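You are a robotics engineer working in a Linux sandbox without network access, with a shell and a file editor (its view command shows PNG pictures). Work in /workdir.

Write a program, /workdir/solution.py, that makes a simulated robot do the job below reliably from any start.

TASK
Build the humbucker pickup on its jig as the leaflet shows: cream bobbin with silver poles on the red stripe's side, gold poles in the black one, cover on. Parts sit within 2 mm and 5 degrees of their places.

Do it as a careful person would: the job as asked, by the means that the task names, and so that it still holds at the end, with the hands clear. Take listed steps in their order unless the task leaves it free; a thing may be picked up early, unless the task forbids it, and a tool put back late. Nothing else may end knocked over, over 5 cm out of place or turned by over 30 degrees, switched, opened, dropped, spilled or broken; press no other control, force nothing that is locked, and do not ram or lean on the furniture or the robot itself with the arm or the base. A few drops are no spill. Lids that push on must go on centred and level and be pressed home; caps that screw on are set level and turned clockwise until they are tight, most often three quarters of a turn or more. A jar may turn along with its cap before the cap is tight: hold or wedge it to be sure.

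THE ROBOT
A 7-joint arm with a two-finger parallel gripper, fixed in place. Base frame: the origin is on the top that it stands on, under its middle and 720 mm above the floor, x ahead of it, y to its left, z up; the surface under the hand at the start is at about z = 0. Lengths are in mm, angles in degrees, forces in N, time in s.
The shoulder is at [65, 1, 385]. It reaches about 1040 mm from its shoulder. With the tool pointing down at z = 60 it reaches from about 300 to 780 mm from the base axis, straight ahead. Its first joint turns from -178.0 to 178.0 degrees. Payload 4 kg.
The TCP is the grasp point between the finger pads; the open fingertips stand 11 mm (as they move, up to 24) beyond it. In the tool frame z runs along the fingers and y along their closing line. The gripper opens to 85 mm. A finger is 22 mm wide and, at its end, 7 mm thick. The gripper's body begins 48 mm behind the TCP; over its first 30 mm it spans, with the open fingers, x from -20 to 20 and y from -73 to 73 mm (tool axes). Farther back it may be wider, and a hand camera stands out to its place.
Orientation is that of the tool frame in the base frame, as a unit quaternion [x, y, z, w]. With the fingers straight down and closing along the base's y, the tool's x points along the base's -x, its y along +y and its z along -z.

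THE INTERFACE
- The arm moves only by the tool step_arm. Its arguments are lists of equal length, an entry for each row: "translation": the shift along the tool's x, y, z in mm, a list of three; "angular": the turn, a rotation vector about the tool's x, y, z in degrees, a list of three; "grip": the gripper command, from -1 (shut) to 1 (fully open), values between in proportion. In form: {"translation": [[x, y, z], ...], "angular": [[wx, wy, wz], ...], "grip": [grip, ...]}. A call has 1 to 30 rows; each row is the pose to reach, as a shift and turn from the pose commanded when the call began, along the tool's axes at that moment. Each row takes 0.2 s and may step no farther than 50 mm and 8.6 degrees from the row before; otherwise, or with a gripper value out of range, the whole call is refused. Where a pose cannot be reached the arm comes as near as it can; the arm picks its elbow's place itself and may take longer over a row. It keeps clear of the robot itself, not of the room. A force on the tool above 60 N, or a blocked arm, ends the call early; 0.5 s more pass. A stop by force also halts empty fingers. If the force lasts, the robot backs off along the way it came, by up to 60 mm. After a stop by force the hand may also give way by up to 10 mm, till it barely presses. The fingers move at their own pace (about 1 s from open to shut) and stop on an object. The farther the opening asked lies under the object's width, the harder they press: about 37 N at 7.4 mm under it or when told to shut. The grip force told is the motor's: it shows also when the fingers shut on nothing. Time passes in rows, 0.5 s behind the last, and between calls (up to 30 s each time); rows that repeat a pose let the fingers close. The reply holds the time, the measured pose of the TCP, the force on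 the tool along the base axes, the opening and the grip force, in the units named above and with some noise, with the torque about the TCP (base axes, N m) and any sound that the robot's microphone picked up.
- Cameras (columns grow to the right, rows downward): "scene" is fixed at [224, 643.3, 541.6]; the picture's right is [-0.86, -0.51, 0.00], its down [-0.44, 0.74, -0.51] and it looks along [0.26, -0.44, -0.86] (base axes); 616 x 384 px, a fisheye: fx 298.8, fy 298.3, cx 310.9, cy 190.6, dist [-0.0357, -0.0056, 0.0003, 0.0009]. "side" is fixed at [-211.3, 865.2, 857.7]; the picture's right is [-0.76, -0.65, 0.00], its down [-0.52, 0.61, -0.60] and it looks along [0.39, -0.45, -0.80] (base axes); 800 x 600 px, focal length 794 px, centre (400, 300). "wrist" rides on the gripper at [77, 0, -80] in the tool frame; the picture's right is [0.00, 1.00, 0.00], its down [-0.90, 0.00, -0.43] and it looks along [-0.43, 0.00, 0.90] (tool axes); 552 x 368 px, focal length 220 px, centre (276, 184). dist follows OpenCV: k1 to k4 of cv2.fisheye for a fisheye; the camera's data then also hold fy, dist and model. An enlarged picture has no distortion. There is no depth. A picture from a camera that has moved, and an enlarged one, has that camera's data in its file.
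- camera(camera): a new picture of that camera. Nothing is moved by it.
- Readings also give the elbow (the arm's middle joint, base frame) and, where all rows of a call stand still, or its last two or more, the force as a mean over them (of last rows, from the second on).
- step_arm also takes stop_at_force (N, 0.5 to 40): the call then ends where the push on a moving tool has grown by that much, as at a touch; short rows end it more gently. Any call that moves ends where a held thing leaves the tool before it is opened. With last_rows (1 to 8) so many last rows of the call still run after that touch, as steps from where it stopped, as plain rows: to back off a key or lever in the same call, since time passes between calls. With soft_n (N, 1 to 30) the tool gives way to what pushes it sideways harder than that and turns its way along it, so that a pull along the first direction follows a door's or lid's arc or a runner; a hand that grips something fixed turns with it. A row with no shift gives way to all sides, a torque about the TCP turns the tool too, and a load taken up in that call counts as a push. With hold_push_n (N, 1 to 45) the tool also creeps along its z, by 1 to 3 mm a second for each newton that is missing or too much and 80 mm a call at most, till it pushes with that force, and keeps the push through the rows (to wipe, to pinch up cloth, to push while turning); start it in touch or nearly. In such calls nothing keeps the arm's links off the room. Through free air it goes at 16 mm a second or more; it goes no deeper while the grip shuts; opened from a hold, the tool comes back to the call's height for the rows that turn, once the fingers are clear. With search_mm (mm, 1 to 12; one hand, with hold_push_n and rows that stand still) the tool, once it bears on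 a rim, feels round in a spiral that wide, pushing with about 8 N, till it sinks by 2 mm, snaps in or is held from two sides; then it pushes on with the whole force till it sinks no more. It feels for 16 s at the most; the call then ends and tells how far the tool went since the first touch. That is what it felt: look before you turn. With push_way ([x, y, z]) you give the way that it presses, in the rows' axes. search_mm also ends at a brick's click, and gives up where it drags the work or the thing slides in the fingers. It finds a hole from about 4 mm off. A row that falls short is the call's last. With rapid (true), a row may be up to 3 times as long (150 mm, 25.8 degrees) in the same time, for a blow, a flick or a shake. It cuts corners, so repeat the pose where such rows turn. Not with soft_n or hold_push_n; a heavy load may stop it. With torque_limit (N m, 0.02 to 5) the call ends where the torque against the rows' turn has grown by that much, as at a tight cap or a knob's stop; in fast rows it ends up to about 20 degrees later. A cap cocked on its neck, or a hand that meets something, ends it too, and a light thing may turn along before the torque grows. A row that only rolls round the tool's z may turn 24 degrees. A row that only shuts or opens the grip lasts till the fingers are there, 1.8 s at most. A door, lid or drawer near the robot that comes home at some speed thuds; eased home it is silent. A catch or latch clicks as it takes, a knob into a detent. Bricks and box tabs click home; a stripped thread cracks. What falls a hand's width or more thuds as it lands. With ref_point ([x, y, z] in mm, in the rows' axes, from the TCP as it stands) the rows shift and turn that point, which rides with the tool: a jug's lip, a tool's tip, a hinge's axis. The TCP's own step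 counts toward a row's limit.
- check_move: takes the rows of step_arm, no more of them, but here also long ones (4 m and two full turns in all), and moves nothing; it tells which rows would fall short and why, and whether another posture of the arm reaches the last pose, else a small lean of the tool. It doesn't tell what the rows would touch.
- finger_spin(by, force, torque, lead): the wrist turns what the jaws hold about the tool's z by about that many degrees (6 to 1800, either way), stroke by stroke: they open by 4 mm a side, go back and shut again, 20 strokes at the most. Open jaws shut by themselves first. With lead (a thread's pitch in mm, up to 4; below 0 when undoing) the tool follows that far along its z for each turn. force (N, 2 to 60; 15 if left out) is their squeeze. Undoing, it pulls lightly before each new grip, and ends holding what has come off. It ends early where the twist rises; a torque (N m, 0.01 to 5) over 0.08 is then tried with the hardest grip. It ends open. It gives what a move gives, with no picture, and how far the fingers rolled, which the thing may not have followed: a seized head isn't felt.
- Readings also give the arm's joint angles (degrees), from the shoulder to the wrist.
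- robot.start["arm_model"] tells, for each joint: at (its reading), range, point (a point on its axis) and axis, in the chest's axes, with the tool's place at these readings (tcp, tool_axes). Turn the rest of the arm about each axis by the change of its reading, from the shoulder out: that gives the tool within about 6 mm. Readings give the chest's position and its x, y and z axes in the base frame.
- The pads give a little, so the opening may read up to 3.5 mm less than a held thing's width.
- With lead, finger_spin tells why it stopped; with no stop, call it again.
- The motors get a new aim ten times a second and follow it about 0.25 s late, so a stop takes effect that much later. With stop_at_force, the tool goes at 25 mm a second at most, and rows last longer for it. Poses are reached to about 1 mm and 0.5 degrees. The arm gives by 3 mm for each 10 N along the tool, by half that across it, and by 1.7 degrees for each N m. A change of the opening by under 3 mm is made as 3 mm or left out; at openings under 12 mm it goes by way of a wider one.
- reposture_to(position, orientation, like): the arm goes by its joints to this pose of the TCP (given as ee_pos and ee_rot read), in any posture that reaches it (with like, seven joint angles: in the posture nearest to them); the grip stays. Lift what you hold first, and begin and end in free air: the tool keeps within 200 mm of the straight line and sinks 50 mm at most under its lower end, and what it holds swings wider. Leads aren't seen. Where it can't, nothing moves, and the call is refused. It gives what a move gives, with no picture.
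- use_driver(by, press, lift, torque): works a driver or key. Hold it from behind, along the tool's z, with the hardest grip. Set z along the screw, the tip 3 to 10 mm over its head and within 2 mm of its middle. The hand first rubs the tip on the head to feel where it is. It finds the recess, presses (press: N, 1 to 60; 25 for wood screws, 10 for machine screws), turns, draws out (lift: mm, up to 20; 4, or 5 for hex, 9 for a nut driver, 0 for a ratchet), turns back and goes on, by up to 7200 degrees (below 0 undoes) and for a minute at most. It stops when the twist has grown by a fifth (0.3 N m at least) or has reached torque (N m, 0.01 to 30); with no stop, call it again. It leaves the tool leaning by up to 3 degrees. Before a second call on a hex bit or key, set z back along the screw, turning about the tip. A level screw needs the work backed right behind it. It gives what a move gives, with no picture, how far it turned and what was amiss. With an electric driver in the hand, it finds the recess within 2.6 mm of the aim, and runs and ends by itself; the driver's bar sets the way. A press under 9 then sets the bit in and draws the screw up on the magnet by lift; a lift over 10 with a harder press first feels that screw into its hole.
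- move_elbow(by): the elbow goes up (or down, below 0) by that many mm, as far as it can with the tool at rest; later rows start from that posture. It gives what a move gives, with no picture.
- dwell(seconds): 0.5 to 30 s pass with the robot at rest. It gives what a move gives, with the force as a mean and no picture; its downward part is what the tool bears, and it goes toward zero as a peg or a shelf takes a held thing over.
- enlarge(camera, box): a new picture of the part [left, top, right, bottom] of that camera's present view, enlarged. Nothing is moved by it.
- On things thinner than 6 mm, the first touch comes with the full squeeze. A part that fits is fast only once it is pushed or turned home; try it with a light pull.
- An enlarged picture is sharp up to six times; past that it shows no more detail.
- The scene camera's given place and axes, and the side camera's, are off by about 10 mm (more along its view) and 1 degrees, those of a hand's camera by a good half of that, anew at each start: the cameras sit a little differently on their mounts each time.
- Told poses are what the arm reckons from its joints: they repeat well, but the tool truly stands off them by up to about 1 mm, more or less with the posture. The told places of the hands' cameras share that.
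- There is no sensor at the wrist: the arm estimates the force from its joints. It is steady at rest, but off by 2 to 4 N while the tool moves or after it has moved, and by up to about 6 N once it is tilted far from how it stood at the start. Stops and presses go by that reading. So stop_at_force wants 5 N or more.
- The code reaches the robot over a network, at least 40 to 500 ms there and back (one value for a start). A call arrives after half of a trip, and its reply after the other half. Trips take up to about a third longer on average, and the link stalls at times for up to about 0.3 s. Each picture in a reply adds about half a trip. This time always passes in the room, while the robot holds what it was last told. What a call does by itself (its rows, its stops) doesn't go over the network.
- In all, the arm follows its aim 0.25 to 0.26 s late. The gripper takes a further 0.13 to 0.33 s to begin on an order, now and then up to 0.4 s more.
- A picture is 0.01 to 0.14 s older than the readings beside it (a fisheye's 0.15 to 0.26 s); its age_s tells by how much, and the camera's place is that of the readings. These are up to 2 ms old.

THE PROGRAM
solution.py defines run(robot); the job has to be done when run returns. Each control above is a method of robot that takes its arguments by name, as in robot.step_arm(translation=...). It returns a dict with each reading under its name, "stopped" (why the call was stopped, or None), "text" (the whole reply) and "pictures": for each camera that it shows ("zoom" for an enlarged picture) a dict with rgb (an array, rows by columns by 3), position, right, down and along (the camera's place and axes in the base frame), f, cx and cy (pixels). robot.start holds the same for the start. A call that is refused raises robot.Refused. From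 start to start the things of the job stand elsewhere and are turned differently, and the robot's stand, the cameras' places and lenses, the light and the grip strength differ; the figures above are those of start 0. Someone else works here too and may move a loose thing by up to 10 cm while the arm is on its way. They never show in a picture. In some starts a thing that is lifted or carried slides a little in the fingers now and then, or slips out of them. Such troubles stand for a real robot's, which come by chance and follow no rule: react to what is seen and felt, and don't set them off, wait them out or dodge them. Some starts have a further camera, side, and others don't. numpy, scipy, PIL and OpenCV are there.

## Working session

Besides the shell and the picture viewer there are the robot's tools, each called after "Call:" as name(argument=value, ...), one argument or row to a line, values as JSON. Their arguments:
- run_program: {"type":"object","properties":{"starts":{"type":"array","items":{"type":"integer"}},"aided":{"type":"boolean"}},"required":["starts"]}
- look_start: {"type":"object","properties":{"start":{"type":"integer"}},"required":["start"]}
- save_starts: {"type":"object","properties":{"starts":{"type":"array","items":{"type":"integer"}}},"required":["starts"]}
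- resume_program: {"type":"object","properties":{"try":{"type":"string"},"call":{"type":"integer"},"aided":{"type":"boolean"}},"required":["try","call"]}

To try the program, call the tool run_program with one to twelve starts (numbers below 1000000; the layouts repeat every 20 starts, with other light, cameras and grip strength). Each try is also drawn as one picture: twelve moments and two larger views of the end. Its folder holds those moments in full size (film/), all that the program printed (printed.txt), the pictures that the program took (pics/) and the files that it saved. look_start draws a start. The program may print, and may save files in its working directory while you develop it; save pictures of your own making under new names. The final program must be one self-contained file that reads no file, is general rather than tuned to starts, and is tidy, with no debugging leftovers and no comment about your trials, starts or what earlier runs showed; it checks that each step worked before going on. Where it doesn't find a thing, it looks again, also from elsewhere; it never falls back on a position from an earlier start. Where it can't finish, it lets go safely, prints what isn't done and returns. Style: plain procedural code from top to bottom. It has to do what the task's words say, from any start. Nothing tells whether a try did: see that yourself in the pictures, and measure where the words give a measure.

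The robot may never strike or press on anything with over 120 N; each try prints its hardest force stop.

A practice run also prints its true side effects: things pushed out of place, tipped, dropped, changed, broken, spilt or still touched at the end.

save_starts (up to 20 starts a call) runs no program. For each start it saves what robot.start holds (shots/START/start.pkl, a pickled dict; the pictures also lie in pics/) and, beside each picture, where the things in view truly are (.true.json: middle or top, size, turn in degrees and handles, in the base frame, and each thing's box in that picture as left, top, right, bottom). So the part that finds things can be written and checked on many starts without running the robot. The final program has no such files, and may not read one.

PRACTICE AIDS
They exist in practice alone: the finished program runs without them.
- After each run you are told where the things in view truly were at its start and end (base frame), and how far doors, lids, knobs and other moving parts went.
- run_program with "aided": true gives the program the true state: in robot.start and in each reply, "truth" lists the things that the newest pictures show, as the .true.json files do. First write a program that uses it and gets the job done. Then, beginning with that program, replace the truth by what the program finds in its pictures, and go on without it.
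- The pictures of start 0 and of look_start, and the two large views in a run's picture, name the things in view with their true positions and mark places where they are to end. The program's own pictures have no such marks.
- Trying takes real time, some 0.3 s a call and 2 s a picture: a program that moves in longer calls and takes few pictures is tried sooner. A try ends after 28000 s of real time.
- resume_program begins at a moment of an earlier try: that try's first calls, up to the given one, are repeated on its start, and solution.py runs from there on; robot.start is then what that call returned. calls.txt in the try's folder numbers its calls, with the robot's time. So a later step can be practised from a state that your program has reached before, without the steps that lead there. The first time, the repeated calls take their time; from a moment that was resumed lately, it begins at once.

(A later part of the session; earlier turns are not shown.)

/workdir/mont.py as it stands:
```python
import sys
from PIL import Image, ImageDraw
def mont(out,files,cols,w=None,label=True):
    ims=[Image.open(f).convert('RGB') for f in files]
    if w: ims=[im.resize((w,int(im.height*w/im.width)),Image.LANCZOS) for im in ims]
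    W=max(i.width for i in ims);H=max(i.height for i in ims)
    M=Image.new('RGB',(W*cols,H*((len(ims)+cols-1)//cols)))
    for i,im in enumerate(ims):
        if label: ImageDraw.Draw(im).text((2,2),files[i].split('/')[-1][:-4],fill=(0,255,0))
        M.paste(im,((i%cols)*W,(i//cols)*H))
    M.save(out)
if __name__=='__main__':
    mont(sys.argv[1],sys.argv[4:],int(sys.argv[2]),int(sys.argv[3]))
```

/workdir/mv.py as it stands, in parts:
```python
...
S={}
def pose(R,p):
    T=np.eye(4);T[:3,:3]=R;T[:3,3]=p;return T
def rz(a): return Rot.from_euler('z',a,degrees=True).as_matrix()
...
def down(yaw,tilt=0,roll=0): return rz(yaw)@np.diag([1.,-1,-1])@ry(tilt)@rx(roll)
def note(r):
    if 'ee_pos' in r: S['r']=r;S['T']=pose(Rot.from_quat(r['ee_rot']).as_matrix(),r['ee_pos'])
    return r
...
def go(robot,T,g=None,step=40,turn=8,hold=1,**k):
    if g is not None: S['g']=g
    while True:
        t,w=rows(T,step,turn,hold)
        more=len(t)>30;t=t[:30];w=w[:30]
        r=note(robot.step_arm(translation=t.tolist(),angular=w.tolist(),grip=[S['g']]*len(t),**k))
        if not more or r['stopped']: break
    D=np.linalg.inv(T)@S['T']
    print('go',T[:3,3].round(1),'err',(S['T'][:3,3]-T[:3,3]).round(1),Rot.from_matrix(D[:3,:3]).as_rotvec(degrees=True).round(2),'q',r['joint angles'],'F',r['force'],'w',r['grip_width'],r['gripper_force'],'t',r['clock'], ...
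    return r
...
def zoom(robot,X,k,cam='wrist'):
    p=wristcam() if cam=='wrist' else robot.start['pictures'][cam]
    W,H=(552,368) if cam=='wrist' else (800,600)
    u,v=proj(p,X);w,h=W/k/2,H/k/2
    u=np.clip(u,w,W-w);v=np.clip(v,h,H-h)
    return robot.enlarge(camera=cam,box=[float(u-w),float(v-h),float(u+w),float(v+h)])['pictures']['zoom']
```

View /workdir/pics/a.png

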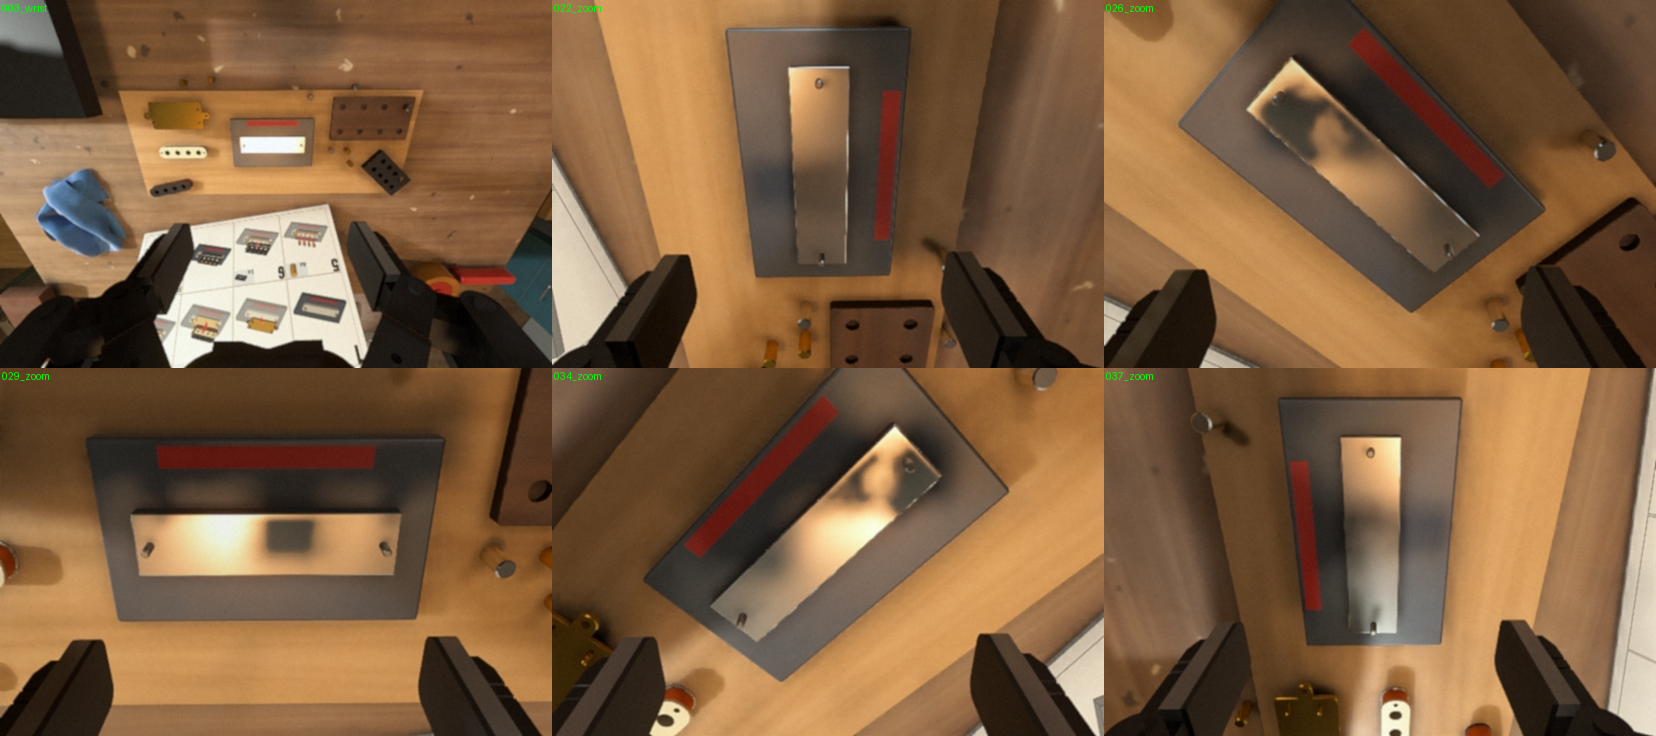

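View /workdir/pics/b.png

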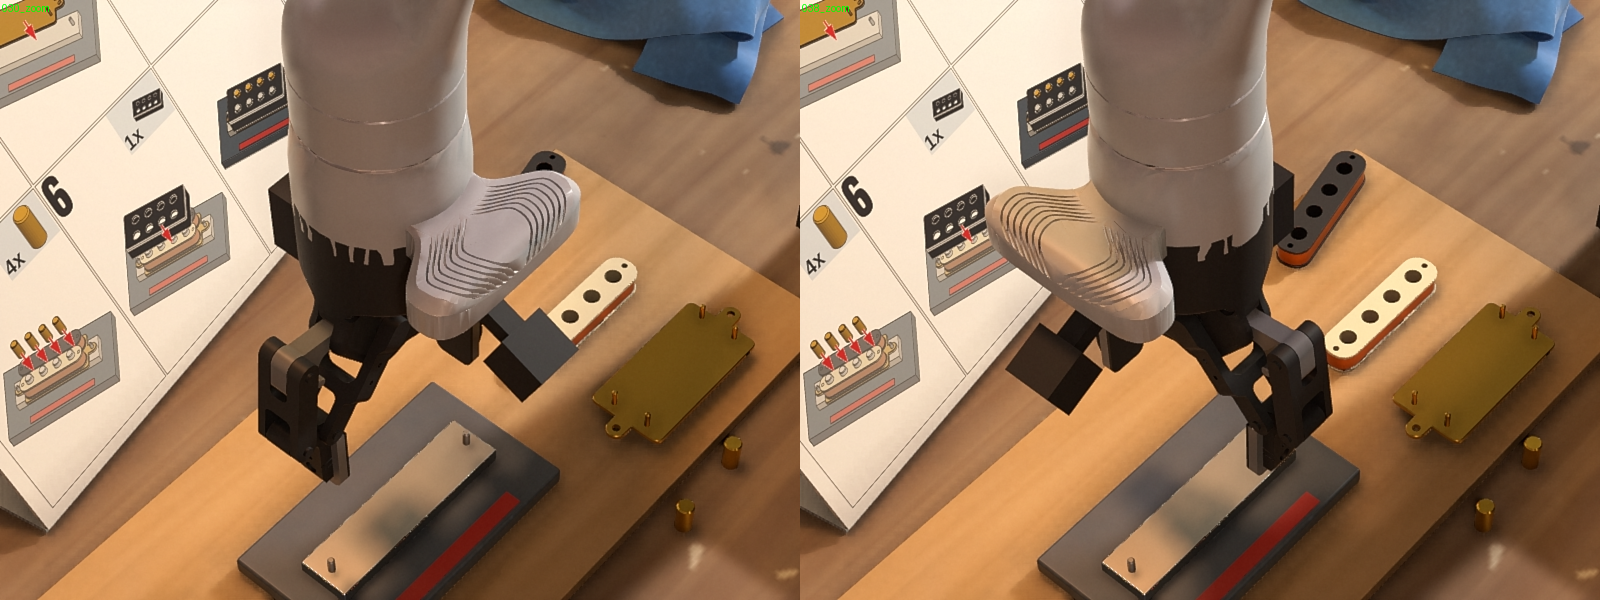

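```bash
cd /workdir; sed -i "s/    print('go',/    log('go',/" mv.py; cat >> mv.py <<'E'
def log(*a):
    with open('log.txt','a') as f: print(*a,file=f)
def raw(robot,t,w=(0,0,0),n=2,**k):
    r=note(robot.step_arm(translation=[list(map(float,t))]*n,angular=[list(map(float,w))]*n,grip=[S['g']]*n,**k))
    log('raw',t,w,r['ee_pos'],r['ee_rot'],r['force'],r['grip_width'],r['gripper_force'],r['clock'],r['stopped'])
    return r
def campose(X,yaw,d,tilt=0):
    R=down(yaw,tilt); return pose(R,np.asarray(X,float)-R@(np.array([77,0,-80])+d*np.array([-.43,0,.9028])))
E
cat mv.py > solution.py; cat >> solution.py <<'E'
def run(robot):
    note(robot.start);S['g']=1
    go(robot,pose(down(180),[0,438,260]))
    go(robot,pose(down(180),[0,470,100]))
    for i in range(3): raw(robot,(0,0,0))
    for i in range(8): raw(robot,(.2,0,0))
    for i in range(8): raw(robot,(-.2,0,0))
    for i in range(3): raw(robot,(0,1,0))
    for i in range(3): raw(robot,(0,-1,0))
    for i in range(4): raw(robot,(0,0,5))
    for i in range(4): raw(robot,(0,0,-5))
    for i in range(2): raw(robot,(0,0,20))
    for i in range(2): raw(robot,(0,0,-20))
    for w in (0,10,21,46,65,85):
        S['g']=w/42.5-1
        go(robot,pose(down(180),[0,470,35]),hold=6)
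        go(robot,pose(down(180),[0,470,0]),step=1.5,stop_at_force=5)
        raw(robot,(0,0,0))
        if w in (10,46): zoom(robot,[0,470,60],4,'side');robot.camera(camera='wrist')
    go(robot,pose(down(180),[0,470,120]))
    for X,k,yaws in (([180,470,30],1.5,(180,135,90,225,270)),([130,305,22],2,(270,180,90)),([195,305,22],2.6,(90,180,270)),([241,692,24],2.2,(228,180,138)),([194,595,22],3.5,(138,200,270))):
        for yaw in yaws:
            go(robot,campose(X,yaw,150),hold=2)
            p=zoom(robot,X,k*(1 if yaw%180==0 else .85))
            if X[0]==180:
                for s in (-1,1): zoom(robot,[180,470+s*50,33],6)
            if X[0]==130:
                for s in (-1,1): zoom(robot,[130,305+s*42,24],5)
E
```

```text
(no output)
```

Call:
run_program(
  starts=[0],
)

```text
start 0: the program ran to its end; ended at 131 s after 112 calls; force stops 0; side effects: none; picture: runs/004_start0/film.png
truly, at the start (base frame, mm): brass baseplate middle [130.0, 305.0, 25.0], turned -90.0 degrees; wound cream bobbin middle [195.0, 305.0, 16.0], turned -90.0 degrees; wound black bobbin middle [270.0, 266.0, 16.0], turned 102.0 degrees; silver pole piece middle [117.0, 699.0, 23.0], turned -90.0 degrees; silver pole piece middle [193.0, 579.0, 19.0], turned 45.0 degrees; silver pole piece middle [100.0, 534.0, 19.0], turned 59.0 degrees; silver pole piece middle [85.0, 611.0, 10.0], turned 101.0 degrees; gold pole piece middle [194.0, 609.0, 19.0], turned 103.0 degrees; gold pole piece middle [220.0, 618.0, 19.0], turned 8.0 degrees; gold pole piece middle [73.0, 370.0, 10.0], turned -168.0 degrees; gold pole piece middle [78.0, 322.0, 10.0], turned 28.0 degrees; black pickup cover middle [241.0, 692.0, 17.0], turned -132.0 degrees; pickup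 jig middle [180.0, 470.0, 24.0], turned -90.0 degrees; pickup parts board middle [190.0, 470.0, 9.0], turned -90.0 degrees
truly, at the end (base frame, mm): brass baseplate middle [130.0, 305.0, 25.0], turned -90.0 degrees; wound cream bobbin middle [195.0, 305.0, 16.0], turned -90.0 degrees; wound black bobbin middle [270.0, 266.0, 16.0], turned 102.0 degrees; silver pole piece middle [117.0, 699.0, 23.0], turned -90.0 degrees; silver pole piece middle [193.0, 579.0, 19.0], turned 45.0 degrees; silver pole piece middle [100.0, 534.0, 19.0], turned 59.0 degrees; silver pole piece middle [85.0, 611.0, 10.0], turned 101.0 degrees; gold pole piece middle [194.0, 609.0, 19.0], turned 103.0 degrees; gold pole piece middle [220.0, 618.0, 19.0], turned 8.0 degrees; gold pole piece middle [73.0, 370.0, 10.0], turned -168.0 degrees; gold pole piece middle [78.0, 322.0, 10.0], turned 28.0 degrees; black pickup cover middle [241.0, 692.0, 17.0], turned -132.0 degrees; pickup parts board middle [190.0, 470.0, 9.0], turned -90.0 degrees; pickup jig middle [180.0, 470.0, 24.0], turned -90.0 degrees; pickup leaflet middle [450.0, 399.0, 133.0], turned -80.0 degrees; red tape gun middle [531.0, 896.0, 29.0], turned -90.0 degrees
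```

```bash
cd /workdir; R=$(ls -d runs/* | tail -1); echo $R; ls $R; cut -c1-150 $R/log.txt | head -62; ls $R/pics/*.png | xargs -n1 basename | tr '\n' ' '
```

```text
runs/004_start0
calls.txt
film
film.png
log.txt
pics
printed.txt
solution.py
go [  0. 438. 260.] err [0.3 0.3 0.1] [ 0.    0.11 -0.  ] q [76.8, 30.8, -30.7, 99.2, 18.5, 55.1, 65.3] F [-0.7, -0.7, 0.0] w 85.1 0.1 t 1.6 None [80.
go [  0. 470. 100.] err [-0.3 -0.7 -0.1] [ 0.  0. -0.] q [83.8, 48.9, -20.9, 100.5, 27.5, 35.7, 59.2] F [1.2, -0.8, 0.0] w 85.1 0.1 t 3.4 None [160.0,
raw (0, 0, 0) (0, 0, 0) [-0.1, 469.2, 100.4] [0.0, 1.0, 0.0, 0.0] [1.2, -1.0, 0.1] 85.1 0.1 4.4 None
raw (0, 0, 0) (0, 0, 0) [-0.1, 469.2, 100.3] [0.0, 1.0, 0.0, 0.0] [1.2, -0.8, 0.1] 85.1 0.0 5.4 None
raw (0, 0, 0) (0, 0, 0) [-0.1, 469.2, 100.3] [0.0, 1.0, 0.0, 0.0] [1.1, -1.0, 0.1] 85.1 0.0 6.4 None
raw (0.2, 0, 0) (0, 0, 0) [-0.1, 469.2, 100.3] [0.0, 1.0, 0.0, 0.0] [1.1, -0.9, 0.1] 85.1 0.0 7.5 None
raw (0.2, 0, 0) (0, 0, 0) [-0.1, 469.2, 100.3] [0.0, 1.0, 0.0, 0.0] [1.1, -0.9, 0.2] 85.1 0.0 8.5 None
raw (0.2, 0, 0) (0, 0, 0) [-0.1, 469.2, 100.3] [0.0, 1.0, 0.0, 0.0] [1.2, -0.9, 0.2] 85.1 0.0 9.5 None
raw (0.2, 0, 0) (0, 0, 0) [-0.1, 469.2, 100.3] [0.0, 1.0, 0.0, 0.0] [1.0, -0.9, 0.2] 85.1 0.0 10.5 None
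raw (0.2, 0, 0) (0, 0, 0) [-1.6, 469.5, 100.1] [0.0, 1.0, 0.0, 0.0] [0.8, -0.8, 0.6] 85.1 0.1 11.5 None
raw (0.2, 0, 0) (0, 0, 0) [-1.6, 469.5, 100.1] [0.0, 1.0, 0.0, 0.0] [0.7, -0.9, 0.7] 85.1 0.0 12.5 None
raw (0.2, 0, 0) (0, 0, 0) [-1.6, 469.5, 100.1] [0.0, 1.0, 0.0, 0.0] [0.9, -0.8, 0.5] 85.1 0.0 13.5 None
raw (0.2, 0, 0) (0, 0, 0) [-1.6, 469.5, 100.1] [0.0, 1.0, 0.0, 0.0] [0.8, -0.9, 0.6] 85.1 0.1 14.6 None
raw (-0.2, 0, 0) (0, 0, 0) [-1.6, 469.5, 100.1] [0.0, 1.0, 0.0, 0.0] [0.8, -0.7, 0.6] 85.1 0.1 15.6 None
raw (-0.2, 0, 0) (0, 0, 0) [-1.6, 469.5, 100.1] [0.0, 1.0, 0.0, 0.0] [0.8, -0.8, 0.7] 85.1 0.0 16.6 None
raw (-0.2, 0, 0) (0, 0, 0) [-1.6, 469.5, 100.1] [0.0, 1.0, 0.0, 0.0] [0.8, -0.8, 0.5] 85.1 0.0 17.6 None
raw (-0.2, 0, 0) (0, 0, 0) [-1.6, 469.5, 100.1] [0.0, 1.0, 0.0, 0.0] [0.7, -0.8, 0.5] 85.1 0.0 18.6 None
raw (-0.2, 0, 0) (0, 0, 0) [-0.7, 470.4, 100.0] [0.0, 1.0, 0.0, 0.0] [1.0, -1.2, 1.1] 85.1 0.0 19.8 None
raw (-0.2, 0, 0) (0, 0, 0) [-0.2, 469.0, 99.8] [0.0, 1.0, -0.001, 0.0] [0.9, -1.5, 2.0] 85.1 0.1 20.8 None
raw (-0.2, 0, 0) (0, 0, 0) [0.1, 469.2, 100.1] [0.0, 1.0, 0.0, 0.0] [0.4, -0.8, 1.7] 85.1 0.1 21.8 None
raw (-0.2, 0, 0) (0, 0, 0) [0.1, 469.2, 100.0] [0.0, 1.0, 0.0, 0.0] [0.4, -0.7, 1.8] 85.1 0.1 22.8 None
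raw (0, 1, 0) (0, 0, 0) [0.3, 470.5, 99.9] [0.0, 1.0, 0.0, 0.0] [0.7, -1.3, 0.6] 85.1 0.0 23.8 None
raw (0, 1, 0) (0, 0, 0) [-0.7, 471.5, 99.8] [0.0, 1.0, 0.0, 0.0] [-0.6, -1.0, 0.9] 85.1 0.1 24.8 None
raw (0, 1, 0) (0, 0, 0) [0.1, 472.8, 99.9] [0.0, 1.0, 0.0, 0.0] [-0.3, 0.6, 1.8] 85.1 0.1 25.8 None
raw (0, -1, 0) (0, 0, 0) [0.4, 471.8, 99.7] [0.0, 1.0, 0.0, 0.0] [1.2, 0.8, 2.2] 85.1 0.1 26.8 None
raw (0, -1, 0) (0, 0, 0) [0.0, 470.4, 99.6] [0.0, 1.0, 0.0, 0.0] [0.5, 0.0, 1.5] 85.1 0.1 27.8 None
raw (0, -1, 0) (0, 0, 0) [-0.2, 469.2, 99.8] [0.0, 1.0, 0.0, 0.0] [1.4, -0.8, 2.1] 85.1 0.1 28.8 None
raw (0, 0, 5) (0, 0, 0) [0.0, 469.8, 95.4] [0.0, 1.0, 0.0, 0.0] [-0.6, 0.3, 3.6] 85.1 0.0 29.9 None
raw (0, 0, 5) (0, 0, 0) [0.0, 469.4, 90.0] [0.0, 1.0, 0.0, 0.0] [0.2, 0.3, 2.3] 85.1 0.0 30.9 None
raw (0, 0, 5) (0, 0, 0) [0.1, 469.7, 84.8] [0.0, 1.0, 0.0, 0.0] [1.5, -1.2, 1.5] 85.1 0.0 31.9 None
raw (0, 0, 5) (0, 0, 0) [0.6, 469.3, 80.1] [0.0, 1.0, 0.0, 0.0] [0.6, 0.3, 1.1] 85.1 0.0 33.0 None
raw (0, 0, -5) (0, 0, 0) [0.3, 469.2, 85.0] [0.0, 1.0, 0.0, 0.0] [0.8, -0.8, 1.2] 85.1 0.1 34.0 None
raw (0, 0, -5) (0, 0, 0) [-0.0, 469.7, 89.9] [0.0, 1.0, 0.0, 0.0] [0.2, 0.1, 0.3] 85.1 0.0 35.0 None
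raw (0, 0, -5) (0, 0, 0) [-0.0, 469.4, 95.3] [0.0, 1.0, 0.0, 0.0] [0.9, 0.5, 0.9] 85.1 0.2 36.0 None
raw (0, 0, -5) (0, 0, 0) [-0.2, 469.3, 100.3] [0.0, 1.0, 0.0, 0.0] [0.0, -0.1, 0.5] 85.1 0.1 37.0 None
raw (0, 0, 20) (0, 0, 0) [-0.0, 469.2, 80.0] [0.0, 1.0, 0.0, 0.0] [1.0, 1.0, 1.9] 85.1 0.0 38.0 None
raw (0, 0, 20) (0, 0, 0) [0.1, 469.5, 59.7] [0.0, 1.0, 0.0, 0.0] [0.4, -0.7, 1.8] 85.1 0.0 39.1 None
raw (0, 0, -20) (0, 0, 0) [0.5, 469.4, 79.9] [0.0, 1.0, 0.0, 0.0] [-0.5, 0.9, 1.5] 85.1 0.0 40.1 None
raw (0, 0, -20) (0, 0, 0) [-0.1, 469.2, 100.0] [0.0, 1.0, 0.0, 0.0] [0.2, -0.3, -0.1] 85.1 0.1 41.1 None
go [  0. 470.  35.] err [ 0.3 -0.2  0.1] [-0.   -0.23  0.11] q [86.1, 56.2, -17.2, 100.4, 31.7, 28.3, 55.5] F [-0.4, -1.2, 2.6] w 0.0 29.6 t 43.3 None
go [  0. 470.   0.] err [ 0.1  0.2 23.8] [-0.   -0.23  0.11] q [86.5, 57.6, -16.6, 100.1, 32.3, 27.1, 55.0] F [0.5, -1.0, 2.7] w 0.0 29.7 t 46.1 stopp
raw (0, 0, 0) (0, 0, 0) [0.2, 470.2, 23.8] [0.001, 1.0, 0.0, 0.002] [0.3, -0.8, 2.3] 0.0 29.4 47.2 None
go [  0. 470.  35.] err [-0.5  0.2 -0.4] [0.11 0.34 0.11] q [85.5, 56.5, -17.8, 100.2, 31.7, 28.4, 55.8] F [1.0, -0.8, 1.2] w 10.1 0.0 t 49.2 None [17
go [  0. 470.   0.] err [-0.5  0.4 24.3] [0.11 0.34 0.11] q [86.0, 57.7, -17.2, 99.9, 32.2, 27.4, 55.4] F [0.2, -1.8, 2.5] w 10.1 0.1 t 51.7 stopped i
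raw (0, 0, 0) (0, 0, 0) [-0.5, 470.4, 24.3] [0.001, 1.0, -0.001, -0.003] [0.1, -1.7, 2.3] 10.1 0.0 52.7 None
go [  0. 470.  35.] err [ 0.2 -0.1 -0.3] [-0.11 -0.23 -0.46] q [86.0, 56.3, -17.4, 100.5, 32.3, 28.1, 55.5] F [0.4, -0.2, 0.3] w 20.7 0.1 t 55.1 None 
go [  0. 470.   0.] err [ 0.3  0.2 24. ] [-0.11 -0.11 -0.46] q [86.4, 57.6, -16.8, 100.2, 32.8, 27.0, 55.1] F [-0.5, 0.7, 3.3] w 20.7 0.1 t 57.5 stopp
raw (0, 0, 0) (0, 0, 0) [0.3, 470.2, 24.0] [-0.004, 1.0, 0.001, 0.001] [-0.5, 0.5, 2.9] 20.7 0.3 58.5 None
go [  0. 470.  35.] err [ 0.1 -0.8 -0.3] [-0.11 -0.11  0.11] q [86.0, 56.3, -17.4, 100.6, 32.2, 28.0, 55.0] F [0.2, -1.3, 1.7] w 46.0 0.0 t 60.6 None 
go [  0. 470.   0.] err [-0.1  0.4 21.4] [-0.11 -0.11  0.11] q [86.5, 57.9, -16.7, 100.0, 32.8, 26.9, 54.6] F [-0.5, -0.2, 2.3] w 46.0 0.1 t 63.9 stop
raw (0, 0, 0) (0, 0, 0) [-0.1, 470.5, 21.4] [0.001, 1.0, 0.001, 0.001] [-0.5, -0.2, 1.9] 46.0 0.3 64.9 None
go [  0. 470.  35.] err [-0.3 -0.5 -0.2] [0.34 0.34 0.11] q [85.3, 56.6, -18.2, 100.1, 32.1, 28.7, 55.6] F [0.2, -0.1, 1.7] w 64.8 0.0 t 67.2 None [17
go [  0. 470.   0.] err [-0.1  0.3 17.6] [-0.   -0.11  0.11] q [86.5, 58.4, -16.6, 99.8, 33.1, 26.7, 54.4] F [0.6, -0.2, 3.0] w 65.2 0.1 t 70.9 stoppe
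raw (0, 0, 0) (0, 0, 0) [-0.1, 470.3, 17.6] [0.001, 1.0, -0.001, 0.001] [0.7, 0.0, 2.7] 65.2 0.3 71.9 None
go [  0. 470.  35.] err [ 0.1 -0.6 -0.2] [ 0.11 -0.11  0.11] q [85.8, 56.4, -17.8, 100.3, 32.5, 28.6, 54.9] F [-0.9, -0.8, 0.5] w 85.1 0.0 t 74.0 None
go [  0. 470.   0.] err [ 0.1  0.  10.9] [-0.23  0.11  0.11] q [86.6, 59.1, -16.2, 100.0, 33.7, 25.5, 53.9] F [1.3, -0.4, 2.9] w 85.1 0.1 t 78.4 stopp
raw (0, 0, 0) (0, 0, 0) [0.1, 470.0, 11.0] [0.0, 1.0, 0.002, -0.001] [1.3, -0.7, 2.2] 85.1 0.3 79.4 None
go [  0. 470. 120.] err [-0.1  0.1  0.1] [-0.11 -0.11  0.11] q [81.7, 47.2, -24.3, 100.2, 28.9, 38.8, 57.9] F [0.8, -0.4, 1.6] w 85.1 0.0 t 80.8 None 
go [192.5 470.   85.4] err [ 0.2  0.9 -0.7] [ 0.11  0.11 -0.11] q [58.9, 52.8, -24.4, 97.0, 32.5, 37.6, 79.0] F [-0.1, 0.9, 2.2] w 85.1 0.1 t 83.0 Non
go [188.8 461.2  85.4] err [-0.2  0.2  0.3] [-0.04 -0.11 -0.23] q [65.8, 49.7, -13.3, 99.7, 19.1, 32.8, 44.5] F [-0.9, 0.0, 2.1] w 85.1 0.1 t 85.6 Non
go [180.  457.5  85.4] err [-0.3 -0.5 -0.2] [ 0.24 -0.08 -0.  ] q [73.3, 48.3, -2.7, 101.2, 3.6, 30.7, 11.7] F [0.3, -0.5, 0.8] w 85.1 0.0 t 88.3 None
go [188.8 478.8  85.4] err [ 0.5 -0.4 -0.2] [-0.02 -0.26  0.08] q [53.3, 56.5, -35.9, 95.8, 45.8, 43.1, 113.0] F [-0.3, 0.5, 1.5] w 85.1 0.0 t 93.2 No
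000_scene.png 000_side.png 000_wrist.png 056_zoom.png 057_wrist.png 066_zoom.png 067_wrist.png 078_zoom.png 079_zoom.png 080_zoom.png 083_zoom.png 084_zoom.png 085_zoom.png 087_zoom.png 088_zoom.png 089_zoom.png 092_zoom.png 093_zoom.png 094_zoom.png 096_zoom.png 097_zoom.png 098_zoom.png 101_zoom.png 102_zoom.png 103_zoom.png 105_zoom.png 106_zoom.png 107_zoom.png 110_zoom.png 111_zoom.png 112_zoom.png 114_zoom.png 116_zoom.png 119_zoom.png 121_zoom.png 123_zoom.png 126_zoom.png 128_zoom.png 131_zoom.png 133_zoom.png 
```

```bash
cd /workdir
R=runs/004_start0/pics; python3 mont.py pics/a.png 3 0 $R/079_zoom.png $R/084_zoom.png $R/089_zoom.png $R/101_zoom.png $R/102_zoom.png $R/106_zoom.png $R/114_zoom.png $R/116_zoom.png $R/121_zoom.png $R/128_zoom.png $R/133_zoom.png $R/057_wrist.png
```

```text
(no output)
```

View /workdir/pics/a.png

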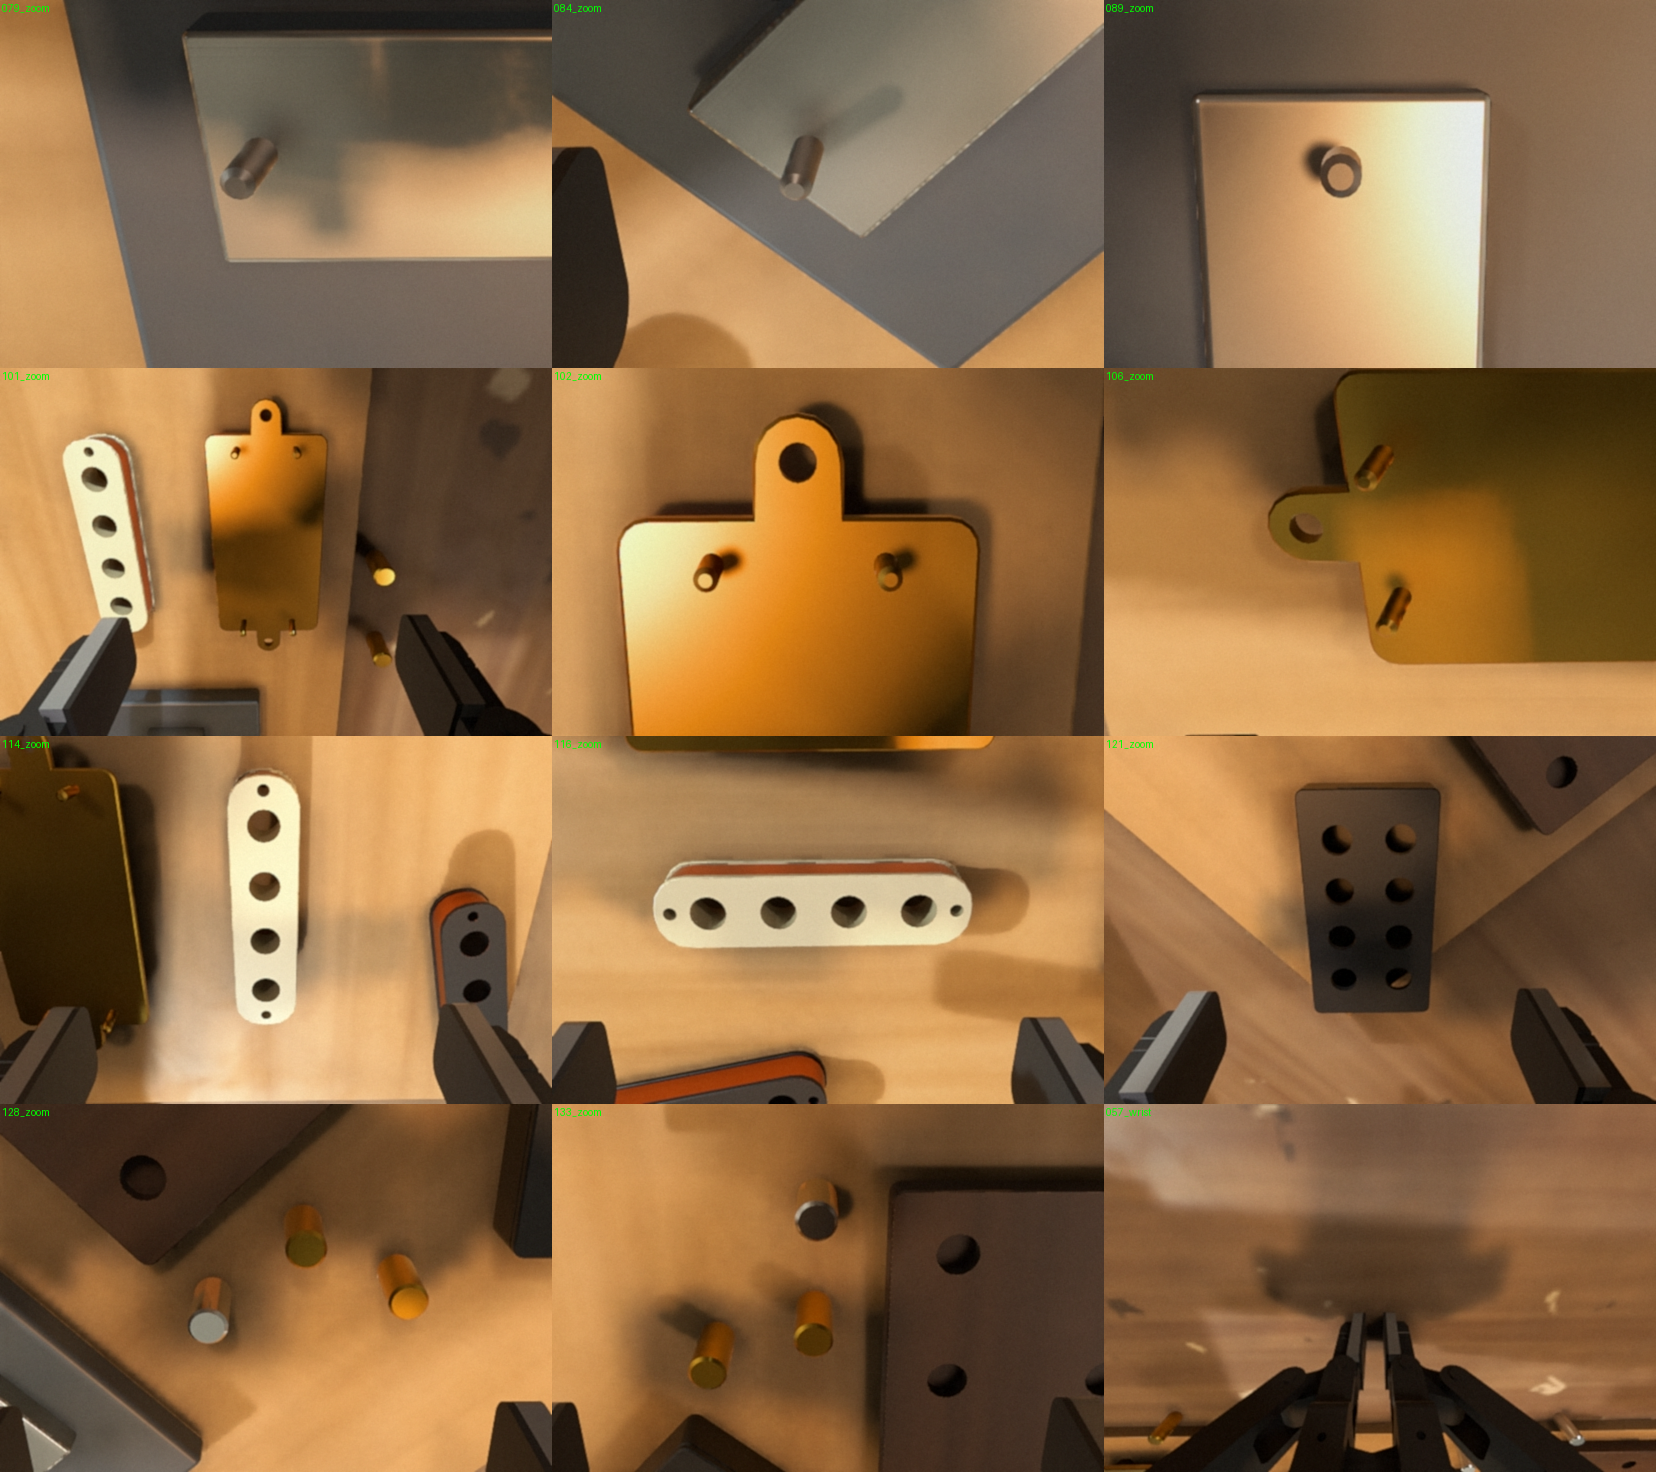

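```bash
cd /workdir; cat > meas.py <<'E'
import numpy as np, cv2, json, glob
from scipy.spatial.transform import Rotation as Rot
from scipy.ndimage import map_coordinates
from mv import pose,rz,rx,ry
np.set_printoptions(precision=2,suppress=True,linewidth=200)
def load(f):
    d=json.load(open(f+'.json'));rgb=cv2.imread(f+'.png')[...,::-1].copy()
    R=np.array([d['right'],d['down'],d['along']]).T;u,_,v=np.linalg.svd(R)
    im=cv2.GaussianBlur(np.sqrt(rgb.astype(np.float32)+8),(0,0),.7)
    return dict(rgb=rgb,im=im,T=pose(u@v,d['position']),f=d['f'],c=np.array([d['cx']-.5,d['cy']-.5]),name=f)
def se3(x): return pose(Rot.from_rotvec(x[3:6],degrees=True).as_matrix(),x[:3])
def ap(T,P): return P@T[:3,:3].T+T[:3,3]
def pix(v,Pc): return v['c']+v['f']*Pc[...,:2]/Pc[...,2:]
def line(a,b,n):
    a,b=np.array(a,float),np.array(b,float);s=(np.arange(n)+.5)/n
    return np.c_[a+s[:,None]*(b-a),np.tile((b-a)/np.linalg.norm(b-a),(n,1))]
def arc(x,y,z,r,n=24,a0=0,a1=360):
    a=np.radians(a0+(np.arange(n)+.5)/n*(a1-a0));return np.c_[x+r*np.cos(a),y+r*np.sin(a),z+0*a,-np.sin(a),np.cos(a),0*a]
def rect(x,y,z,l,w,m=2,n=(30,14)):
    l/=2;w/=2
    return np.r_[line((x-l+m,y-w,z),(x+l-m,y-w,z),n[0]),line((x+l,y-w+m,z),(x+l,y+w-m,z),n[1]),line((x+l-m,y+w,z),(x-l+m,y+w,z),n[0]),line((x-l,y+w-m,z),(x-l,y-w+m,z),n[1])]
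def sil(x,y,z0,z1,r,eye,n=6):
    d=eye[:2]-[x,y];a=np.arctan2(d[1],d[0]);b=np.arccos(min(.99,r/np.linalg.norm(d)))
    return np.vstack([line((x+r*np.cos(a+s*b),y+r*np.sin(a+s*b),z0),(x+r*np.cos(a+s*b),y+r*np.sin(a+s*b),z1),n) for s in(-1,1)])
def measure(v,E,reach):
    p=pix(v,E[:,:3]);t=pix(v,E[:,:3]+.01*E[:,3:])-p;t/=np.linalg.norm(t,axis=1)[:,None];n=np.c_[t[:,1],-t[:,0]]
    s=np.arange(-reach-1,reach+1.01,.5)
    q=(p[:,None,None]+s[None,:,None,None]*n[:,None,None]+np.array([-1.5,0,1.5])[None,None,:,None]*t[:,None,None]).astype(np.float32)
    pr=cv2.remap(v['im'],q.reshape(len(p),-1,2),None,cv2.INTER_CUBIC,borderMode=cv2.BORDER_REPLICATE).reshape(len(p),len(s),3,3).mean(2)
    pr=pr**2
    g=np.linalg.norm(pr[:,2:]-pr[:,:-2],axis=2);s=s[1:-1]
    k=np.argmax((g*np.exp(-.5*(s/reach)**2))[:,1:-1],1)+1;i=np.arange(len(p))
    a,b,c=g[i,k-1],g[i,k],g[i,k+1];o=s[k]+.5*np.clip(.5*(a-c)/np.minimum(a-2*b+c,-1e-6),-1,1)
    H,W=v['im'].shape[:2];ok=(p[:,0]>3)&(p[:,0]<W-4)&(p[:,1]>3)&(p[:,1]<H-4)
    return p+o[:,None]*n,n,ok*np.clip(b/15,0,1)
def fit(fn,x,views,reaches,prior=None):
    x=np.array(x,float);x0=x.copy()
    for reach in reaches:
        M=[measure(v,fn(x,i),max(2,reach*v['f']/150)) for i,v in enumerate(views)]
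        def res(x): return np.concatenate([((pix(v,fn(x,i)[:,:3])-M[i][0])*M[i][1]).sum(1)*150/v['f'] for i,v in enumerate(views)])
        w0=np.concatenate([m[2] for m in M]);r=res(x)
        J=np.array([(res(x+.01*e)-r)/.01 for e in np.eye(len(x))]).T
        d=np.zeros(len(x));P=np.diag(1e-3*np.ones(len(x)) if prior is None else (.3/np.array(prior))**2)
        for it in range(6):
            w=w0/(1+((r+J@d)/(reach/3))**2)**2
            d=-np.linalg.solve(J.T@(w[:,None]*J)+P,J.T@(w*r)+P@(x-x0))
        x+=d
    print('rms',np.sqrt((w*(r+J@d)**2).sum()/w.sum()),'inl',w.sum()/w0.sum())
    return x
def incam(C,T,E):
    M=np.linalg.inv(C)@T;return np.c_[ap(M,E[:,:3]),E[:,3:]@M[:3,:3].T]
def draw(v,E,k=1):
    im=cv2.resize(v['rgb'],None,fx=k,fy=k,interpolation=cv2.INTER_CUBIC)
    for p in pix(v,E[:,:3]): cv2.circle(im,tuple(np.round(((p+.5)*k-.5)*16).astype(int).tolist()),14,(0,255,0),-1,cv2.LINE_AA,4)
    return im
def sheet(f,ims,cols):
    ims=list(ims);ims+=[ims[0]*0]*(-len(ims)%cols)
    cv2.imwrite(f,np.vstack([np.hstack(ims[i:i+cols]) for i in range(0,len(ims),cols)])[...,::-1])
E
cat > m1.py <<'E'
from meas import *
A='runs/004_start0/pics/';B='runs/003_start0/pics/'
V=[load(A+f'{i:03d}_zoom') for i in (78,83,87,92,96)]+[load(B+f'{i:03d}_zoom') for i in (22,26,29,34,37)]
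def model(s,eye,pins=False):
    zb,L,W,zp,sl,sw,sy,bl,bw=s[:9]
    return np.r_[rect(0,0,zb,bl,bw,4),rect(0,0,zp,L,W),rect(0,sy,zb,sl,sw,1,(30,5))]
s0=[21,118,30,29,100,10,-36,150,90]
def fn(x,i):
    C=V[i]['T']@se3(x[:6]);T=pose(rz(-90+x[8]),[180+x[6],470+x[7],0])
    return incam(C,T,model(s0+x[9:],None))
x=fit(fn,np.zeros(18),V,[8,8,6,6,4,4,3,2,2,1,1,.7],[6,6,6,1,1,1,.5,.5,.5,5,5,5,5,5,5,5,.1,.1]);print(x[:9],s0+x[9:])
sheet('pics/a.png',[draw(v,fn(x,i)) for i,v in enumerate(V)][:6],3)
np.save('x1.npy',x)
E
python3 m1.py
```

```text
rms 0.1275412234978634 inl 0.48770870039458203
[ 1.95  1.18 -5.03 -0.06  0.68 -0.11  0.09 -0.16  0.37] [ 18.08 115.96  29.36  26.41  91.26   9.45 -37.34 150.07  89.81]
```

View /workdir/pics/a.png

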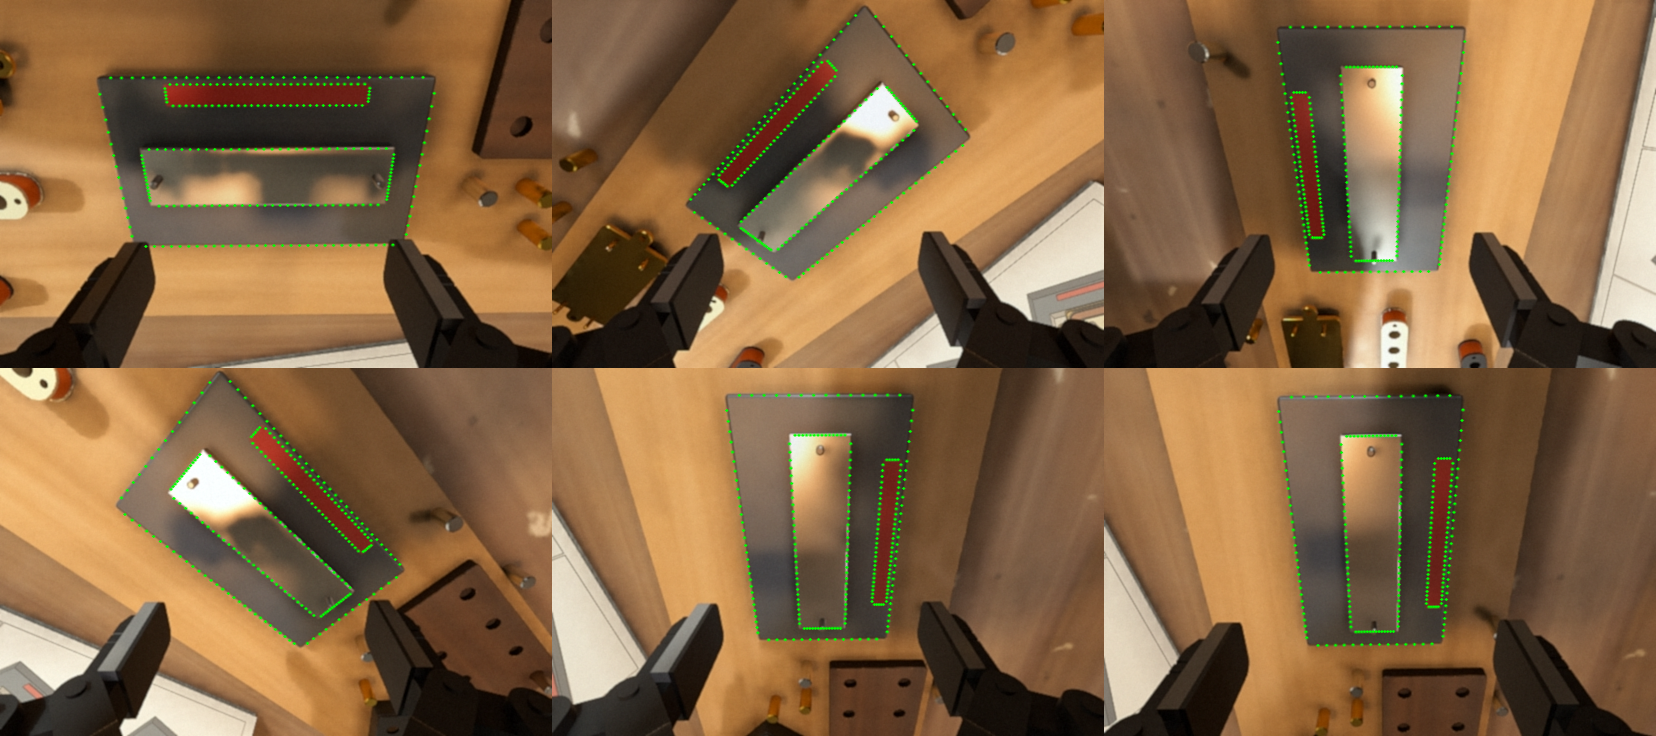

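```bash
cd /workdir; cat > m2.py <<'E'
from meas import *
A='runs/004_start0/pics/';B='runs/003_start0/pics/'
G={'jig':[78,83,87,92,96],'pin':[79,80,84,85,88,89,93,94,97,98],'base':[101,102,103,105,106,107,110,111,112],'bob':[114,116,119],'cov':[121,123,126],'pole':[128,131,133]}
V=[];K=[]
for k,l in G.items():
    for i in l: V.append(load(A+f'{i:03d}_zoom'));K.append(k)
P=dict(hx=(2,6),hy=(1.2,6),hz=(-2,6),ha=(0,1),hb=(.68,1),hc=(-.1,1),
 jx=(180,.3),jy=(470,.3),ja=(-90,.2),zb=(21,3),L=(116,2),W=(29.6,2),zp=(29.4,2),sl=(91,2),sw=(9.4,2),sy=(-37.3,2),bl=(150,.5),bw=(90,.5),z0=(9,.3),
 px=(51,2),pr=(2,1),pt=(1.3,1),pz=(38,1),
 bx=(130,.5),by=(305,.5),ba=(-90,.3),bz=(21,2),BL=(90,3),BW=(46,1),ex=(51,2),er=(2.4,1),eR=(5.7,1),qx=(39,2),qy=(11.3,2),qr=(1.5,1),qt=(1,1),qz=(31,1),
 ox=(195,.5),oy=(305,.5),oa=(-90,.3),oz=(23,.2),oL=(32.5,2),oR=(10.5,1),op=(19,2),orr=(5,1),os=(39,2),osr=(1.8,1),
 cx=(241,.5),cy=(692,.5),ca=(-132,.5),cz=(25,.5),cL=(91,1),cW=(48,1),cp=(19,1),cq=(11.3,1),cr=(5.5,1),
 p1x=(193,.5),p1y=(579,.5),p2x=(194,.5),p2y=(609,.5),p3x=(220,.5),p3y=(618,.5),Pz=(28,.5),Pr=(4.8,.5),Pt=(4,.5))
N=list(P);nb=len(N)
class D: pass
def fn(x,i):
    s=D();s.__dict__=dict(zip(N,x));k=K[i]
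    C=V[i]['T']@se3(x[:6])
    if k in('jig','pin'): T=pose(rz(s.ja),[s.jx,s.jy,0])
    if k=='base': T=pose(rz(s.ba),[s.bx,s.by,0])
    if k=='bob': T=pose(rz(s.oa),[s.ox,s.oy,0])
    if k=='cov': T=pose(rz(s.ca),[s.cx,s.cy,0])
    if k=='pole': T=np.eye(4)
    eye=ap(np.linalg.inv(T),C[:3,3])
    if k=='jig':
        E=rect(0,0,s.zb,s.bl,s.bw,4)
        if i not in F: F[i]=((eye[:2]-E[:,:2])*np.c_[E[:,4],-E[:,3]]).sum(1)>0
        E[F[i],2]=s.z0
        E=np.r_[E,rect(0,0,s.zp,s.L,s.W),rect(0,s.sy,s.zb,s.sl,s.sw,1,(30,5))]
    if k=='pin': E=np.vstack([np.r_[arc(q*s.px,0,s.pz,s.pt,12),sil(q*s.px,0,s.zp+1,s.pz-1.5,s.pr,eye)] for q in(-1,1)]+[rect(0,0,s.zp,s.L,s.W)])
    if k=='base':
        E=[line((-40,q*s.BW/2,s.bz),(40,q*s.BW/2,s.bz),20) for q in(-1,1)]
        for q in(-1,1):
            E+=[arc(q*s.ex,0,s.bz,s.er,16),arc(q*s.ex,0,s.bz,s.eR,12,90-q*90-90,90-q*90+90)]
            for u in(-1,1): E+=[line((q*s.BL/2,u*7,s.bz),(q*s.BL/2,u*19,s.bz),6),arc(q*s.qx,u*s.qy,s.qz,s.qt,8),sil(q*s.qx,u*s.qy,s.bz+1,s.qz-1.5,s.qr,eye)]
        E=np.vstack(E)
    if k=='bob': E=np.vstack([line((-s.oL,q*s.oR,s.oz),(s.oL,q*s.oR,s.oz),20) for q in(-1,1)]+[arc(q*s.oL,0,s.oz,s.oR,14,-q*90,180-q*90) for q in(-1,1)]+[arc(q*s.os,0,s.oz,s.osr,12) for q in(-1,1)]+[arc(q*s.op,0,s.oz,s.orr) for q in(-1.5,-.5,.5,1.5)])
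    if k=='cov': E=np.vstack([rect(0,0,s.cz,s.cL,s.cW,4)]+[arc(q*s.cp,u*s.cq,s.cz,s.cr) for q in(-1.5,-.5,.5,1.5) for u in(-1,1)])
    if k=='pole': E=np.vstack([np.r_[arc(a,b,s.Pz,s.Pt),sil(a,b,11,26,s.Pr,eye,10)] for a,b in((s.p1x,s.p1y),(s.p2x,s.p2y),(s.p3x,s.p3y))])
    return incam(C,T,E)
F={}
x=fit(fn,[v[0] for v in P.values()],V,[3,2,2,1.5,1,1,.7,.5],[v[1]*.2 for v in P.values()])
print({n:round(float(a),2) for n,a in zip(N,x)})
sheet('pics/a.png',[draw(V[i],fn(x,i)) for i in (5,7,10,16,19,22,24,27,30)],3)
E
time python3 m2.py
```

```text
rms 0.09341172705251517 inl 0.4395249451263518
{'hx': 1.95, 'hy': 1.87, 'hz': -6.75, 'ha': -0.19, 'hb': 0.68, 'hc': 0.26, 'jx': 179.92, 'jy': 469.86, 'ja': -89.99, 'zb': 20.25, 'L': 115.47, 'W': 29.24, 'zp': 29.33, 'sl': 91.06, 'sw': 9.46, 'sy': -37.11, 'bl': 149.96, 'bw': 89.99, 'z0': 9.0, 'px': 51.2, 'pr': 2.04, 'pt': 1.63, 'pz': 38.05, 'bx': 130.07, 'by': 304.77, 'ba': -90.02, 'bz': 20.97, 'BL': 88.98, 'BW': 45.77, 'ex': 51.34, 'er': 2.29, 'eR': 5.26, 'qx': 39.16, 'qy': 11.06, 'qr': 1.44, 'qt': 0.8, 'qz': 31.08, 'ox': 195.07, 'oy': 304.9, 'oa': -90.0, 'oz': 22.99, 'oL': 32.91, 'oR': 10.56, 'op': 19.16, 'orr': 4.82, 'os': 39.07, 'osr': 1.68, 'cx': 240.99, 'cy': 691.86, 'ca': -131.92, 'cz': 24.97, 'cL': 91.04, 'cW': 48.28, 'cp': 19.24, 'cq': 11.12, 'cr': 5.2, 'p1x': 193.01, 'p1y': 578.97, 'p2x': 193.97, 'p2y': 609.04, 'p3x': 220.03, 'p3y': 618.08, 'Pz': 28.03, 'Pr': 4.71, 'Pt': 4.06}
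real	0m7.675s
user	0m8.517s
sys	0m0.196s
```

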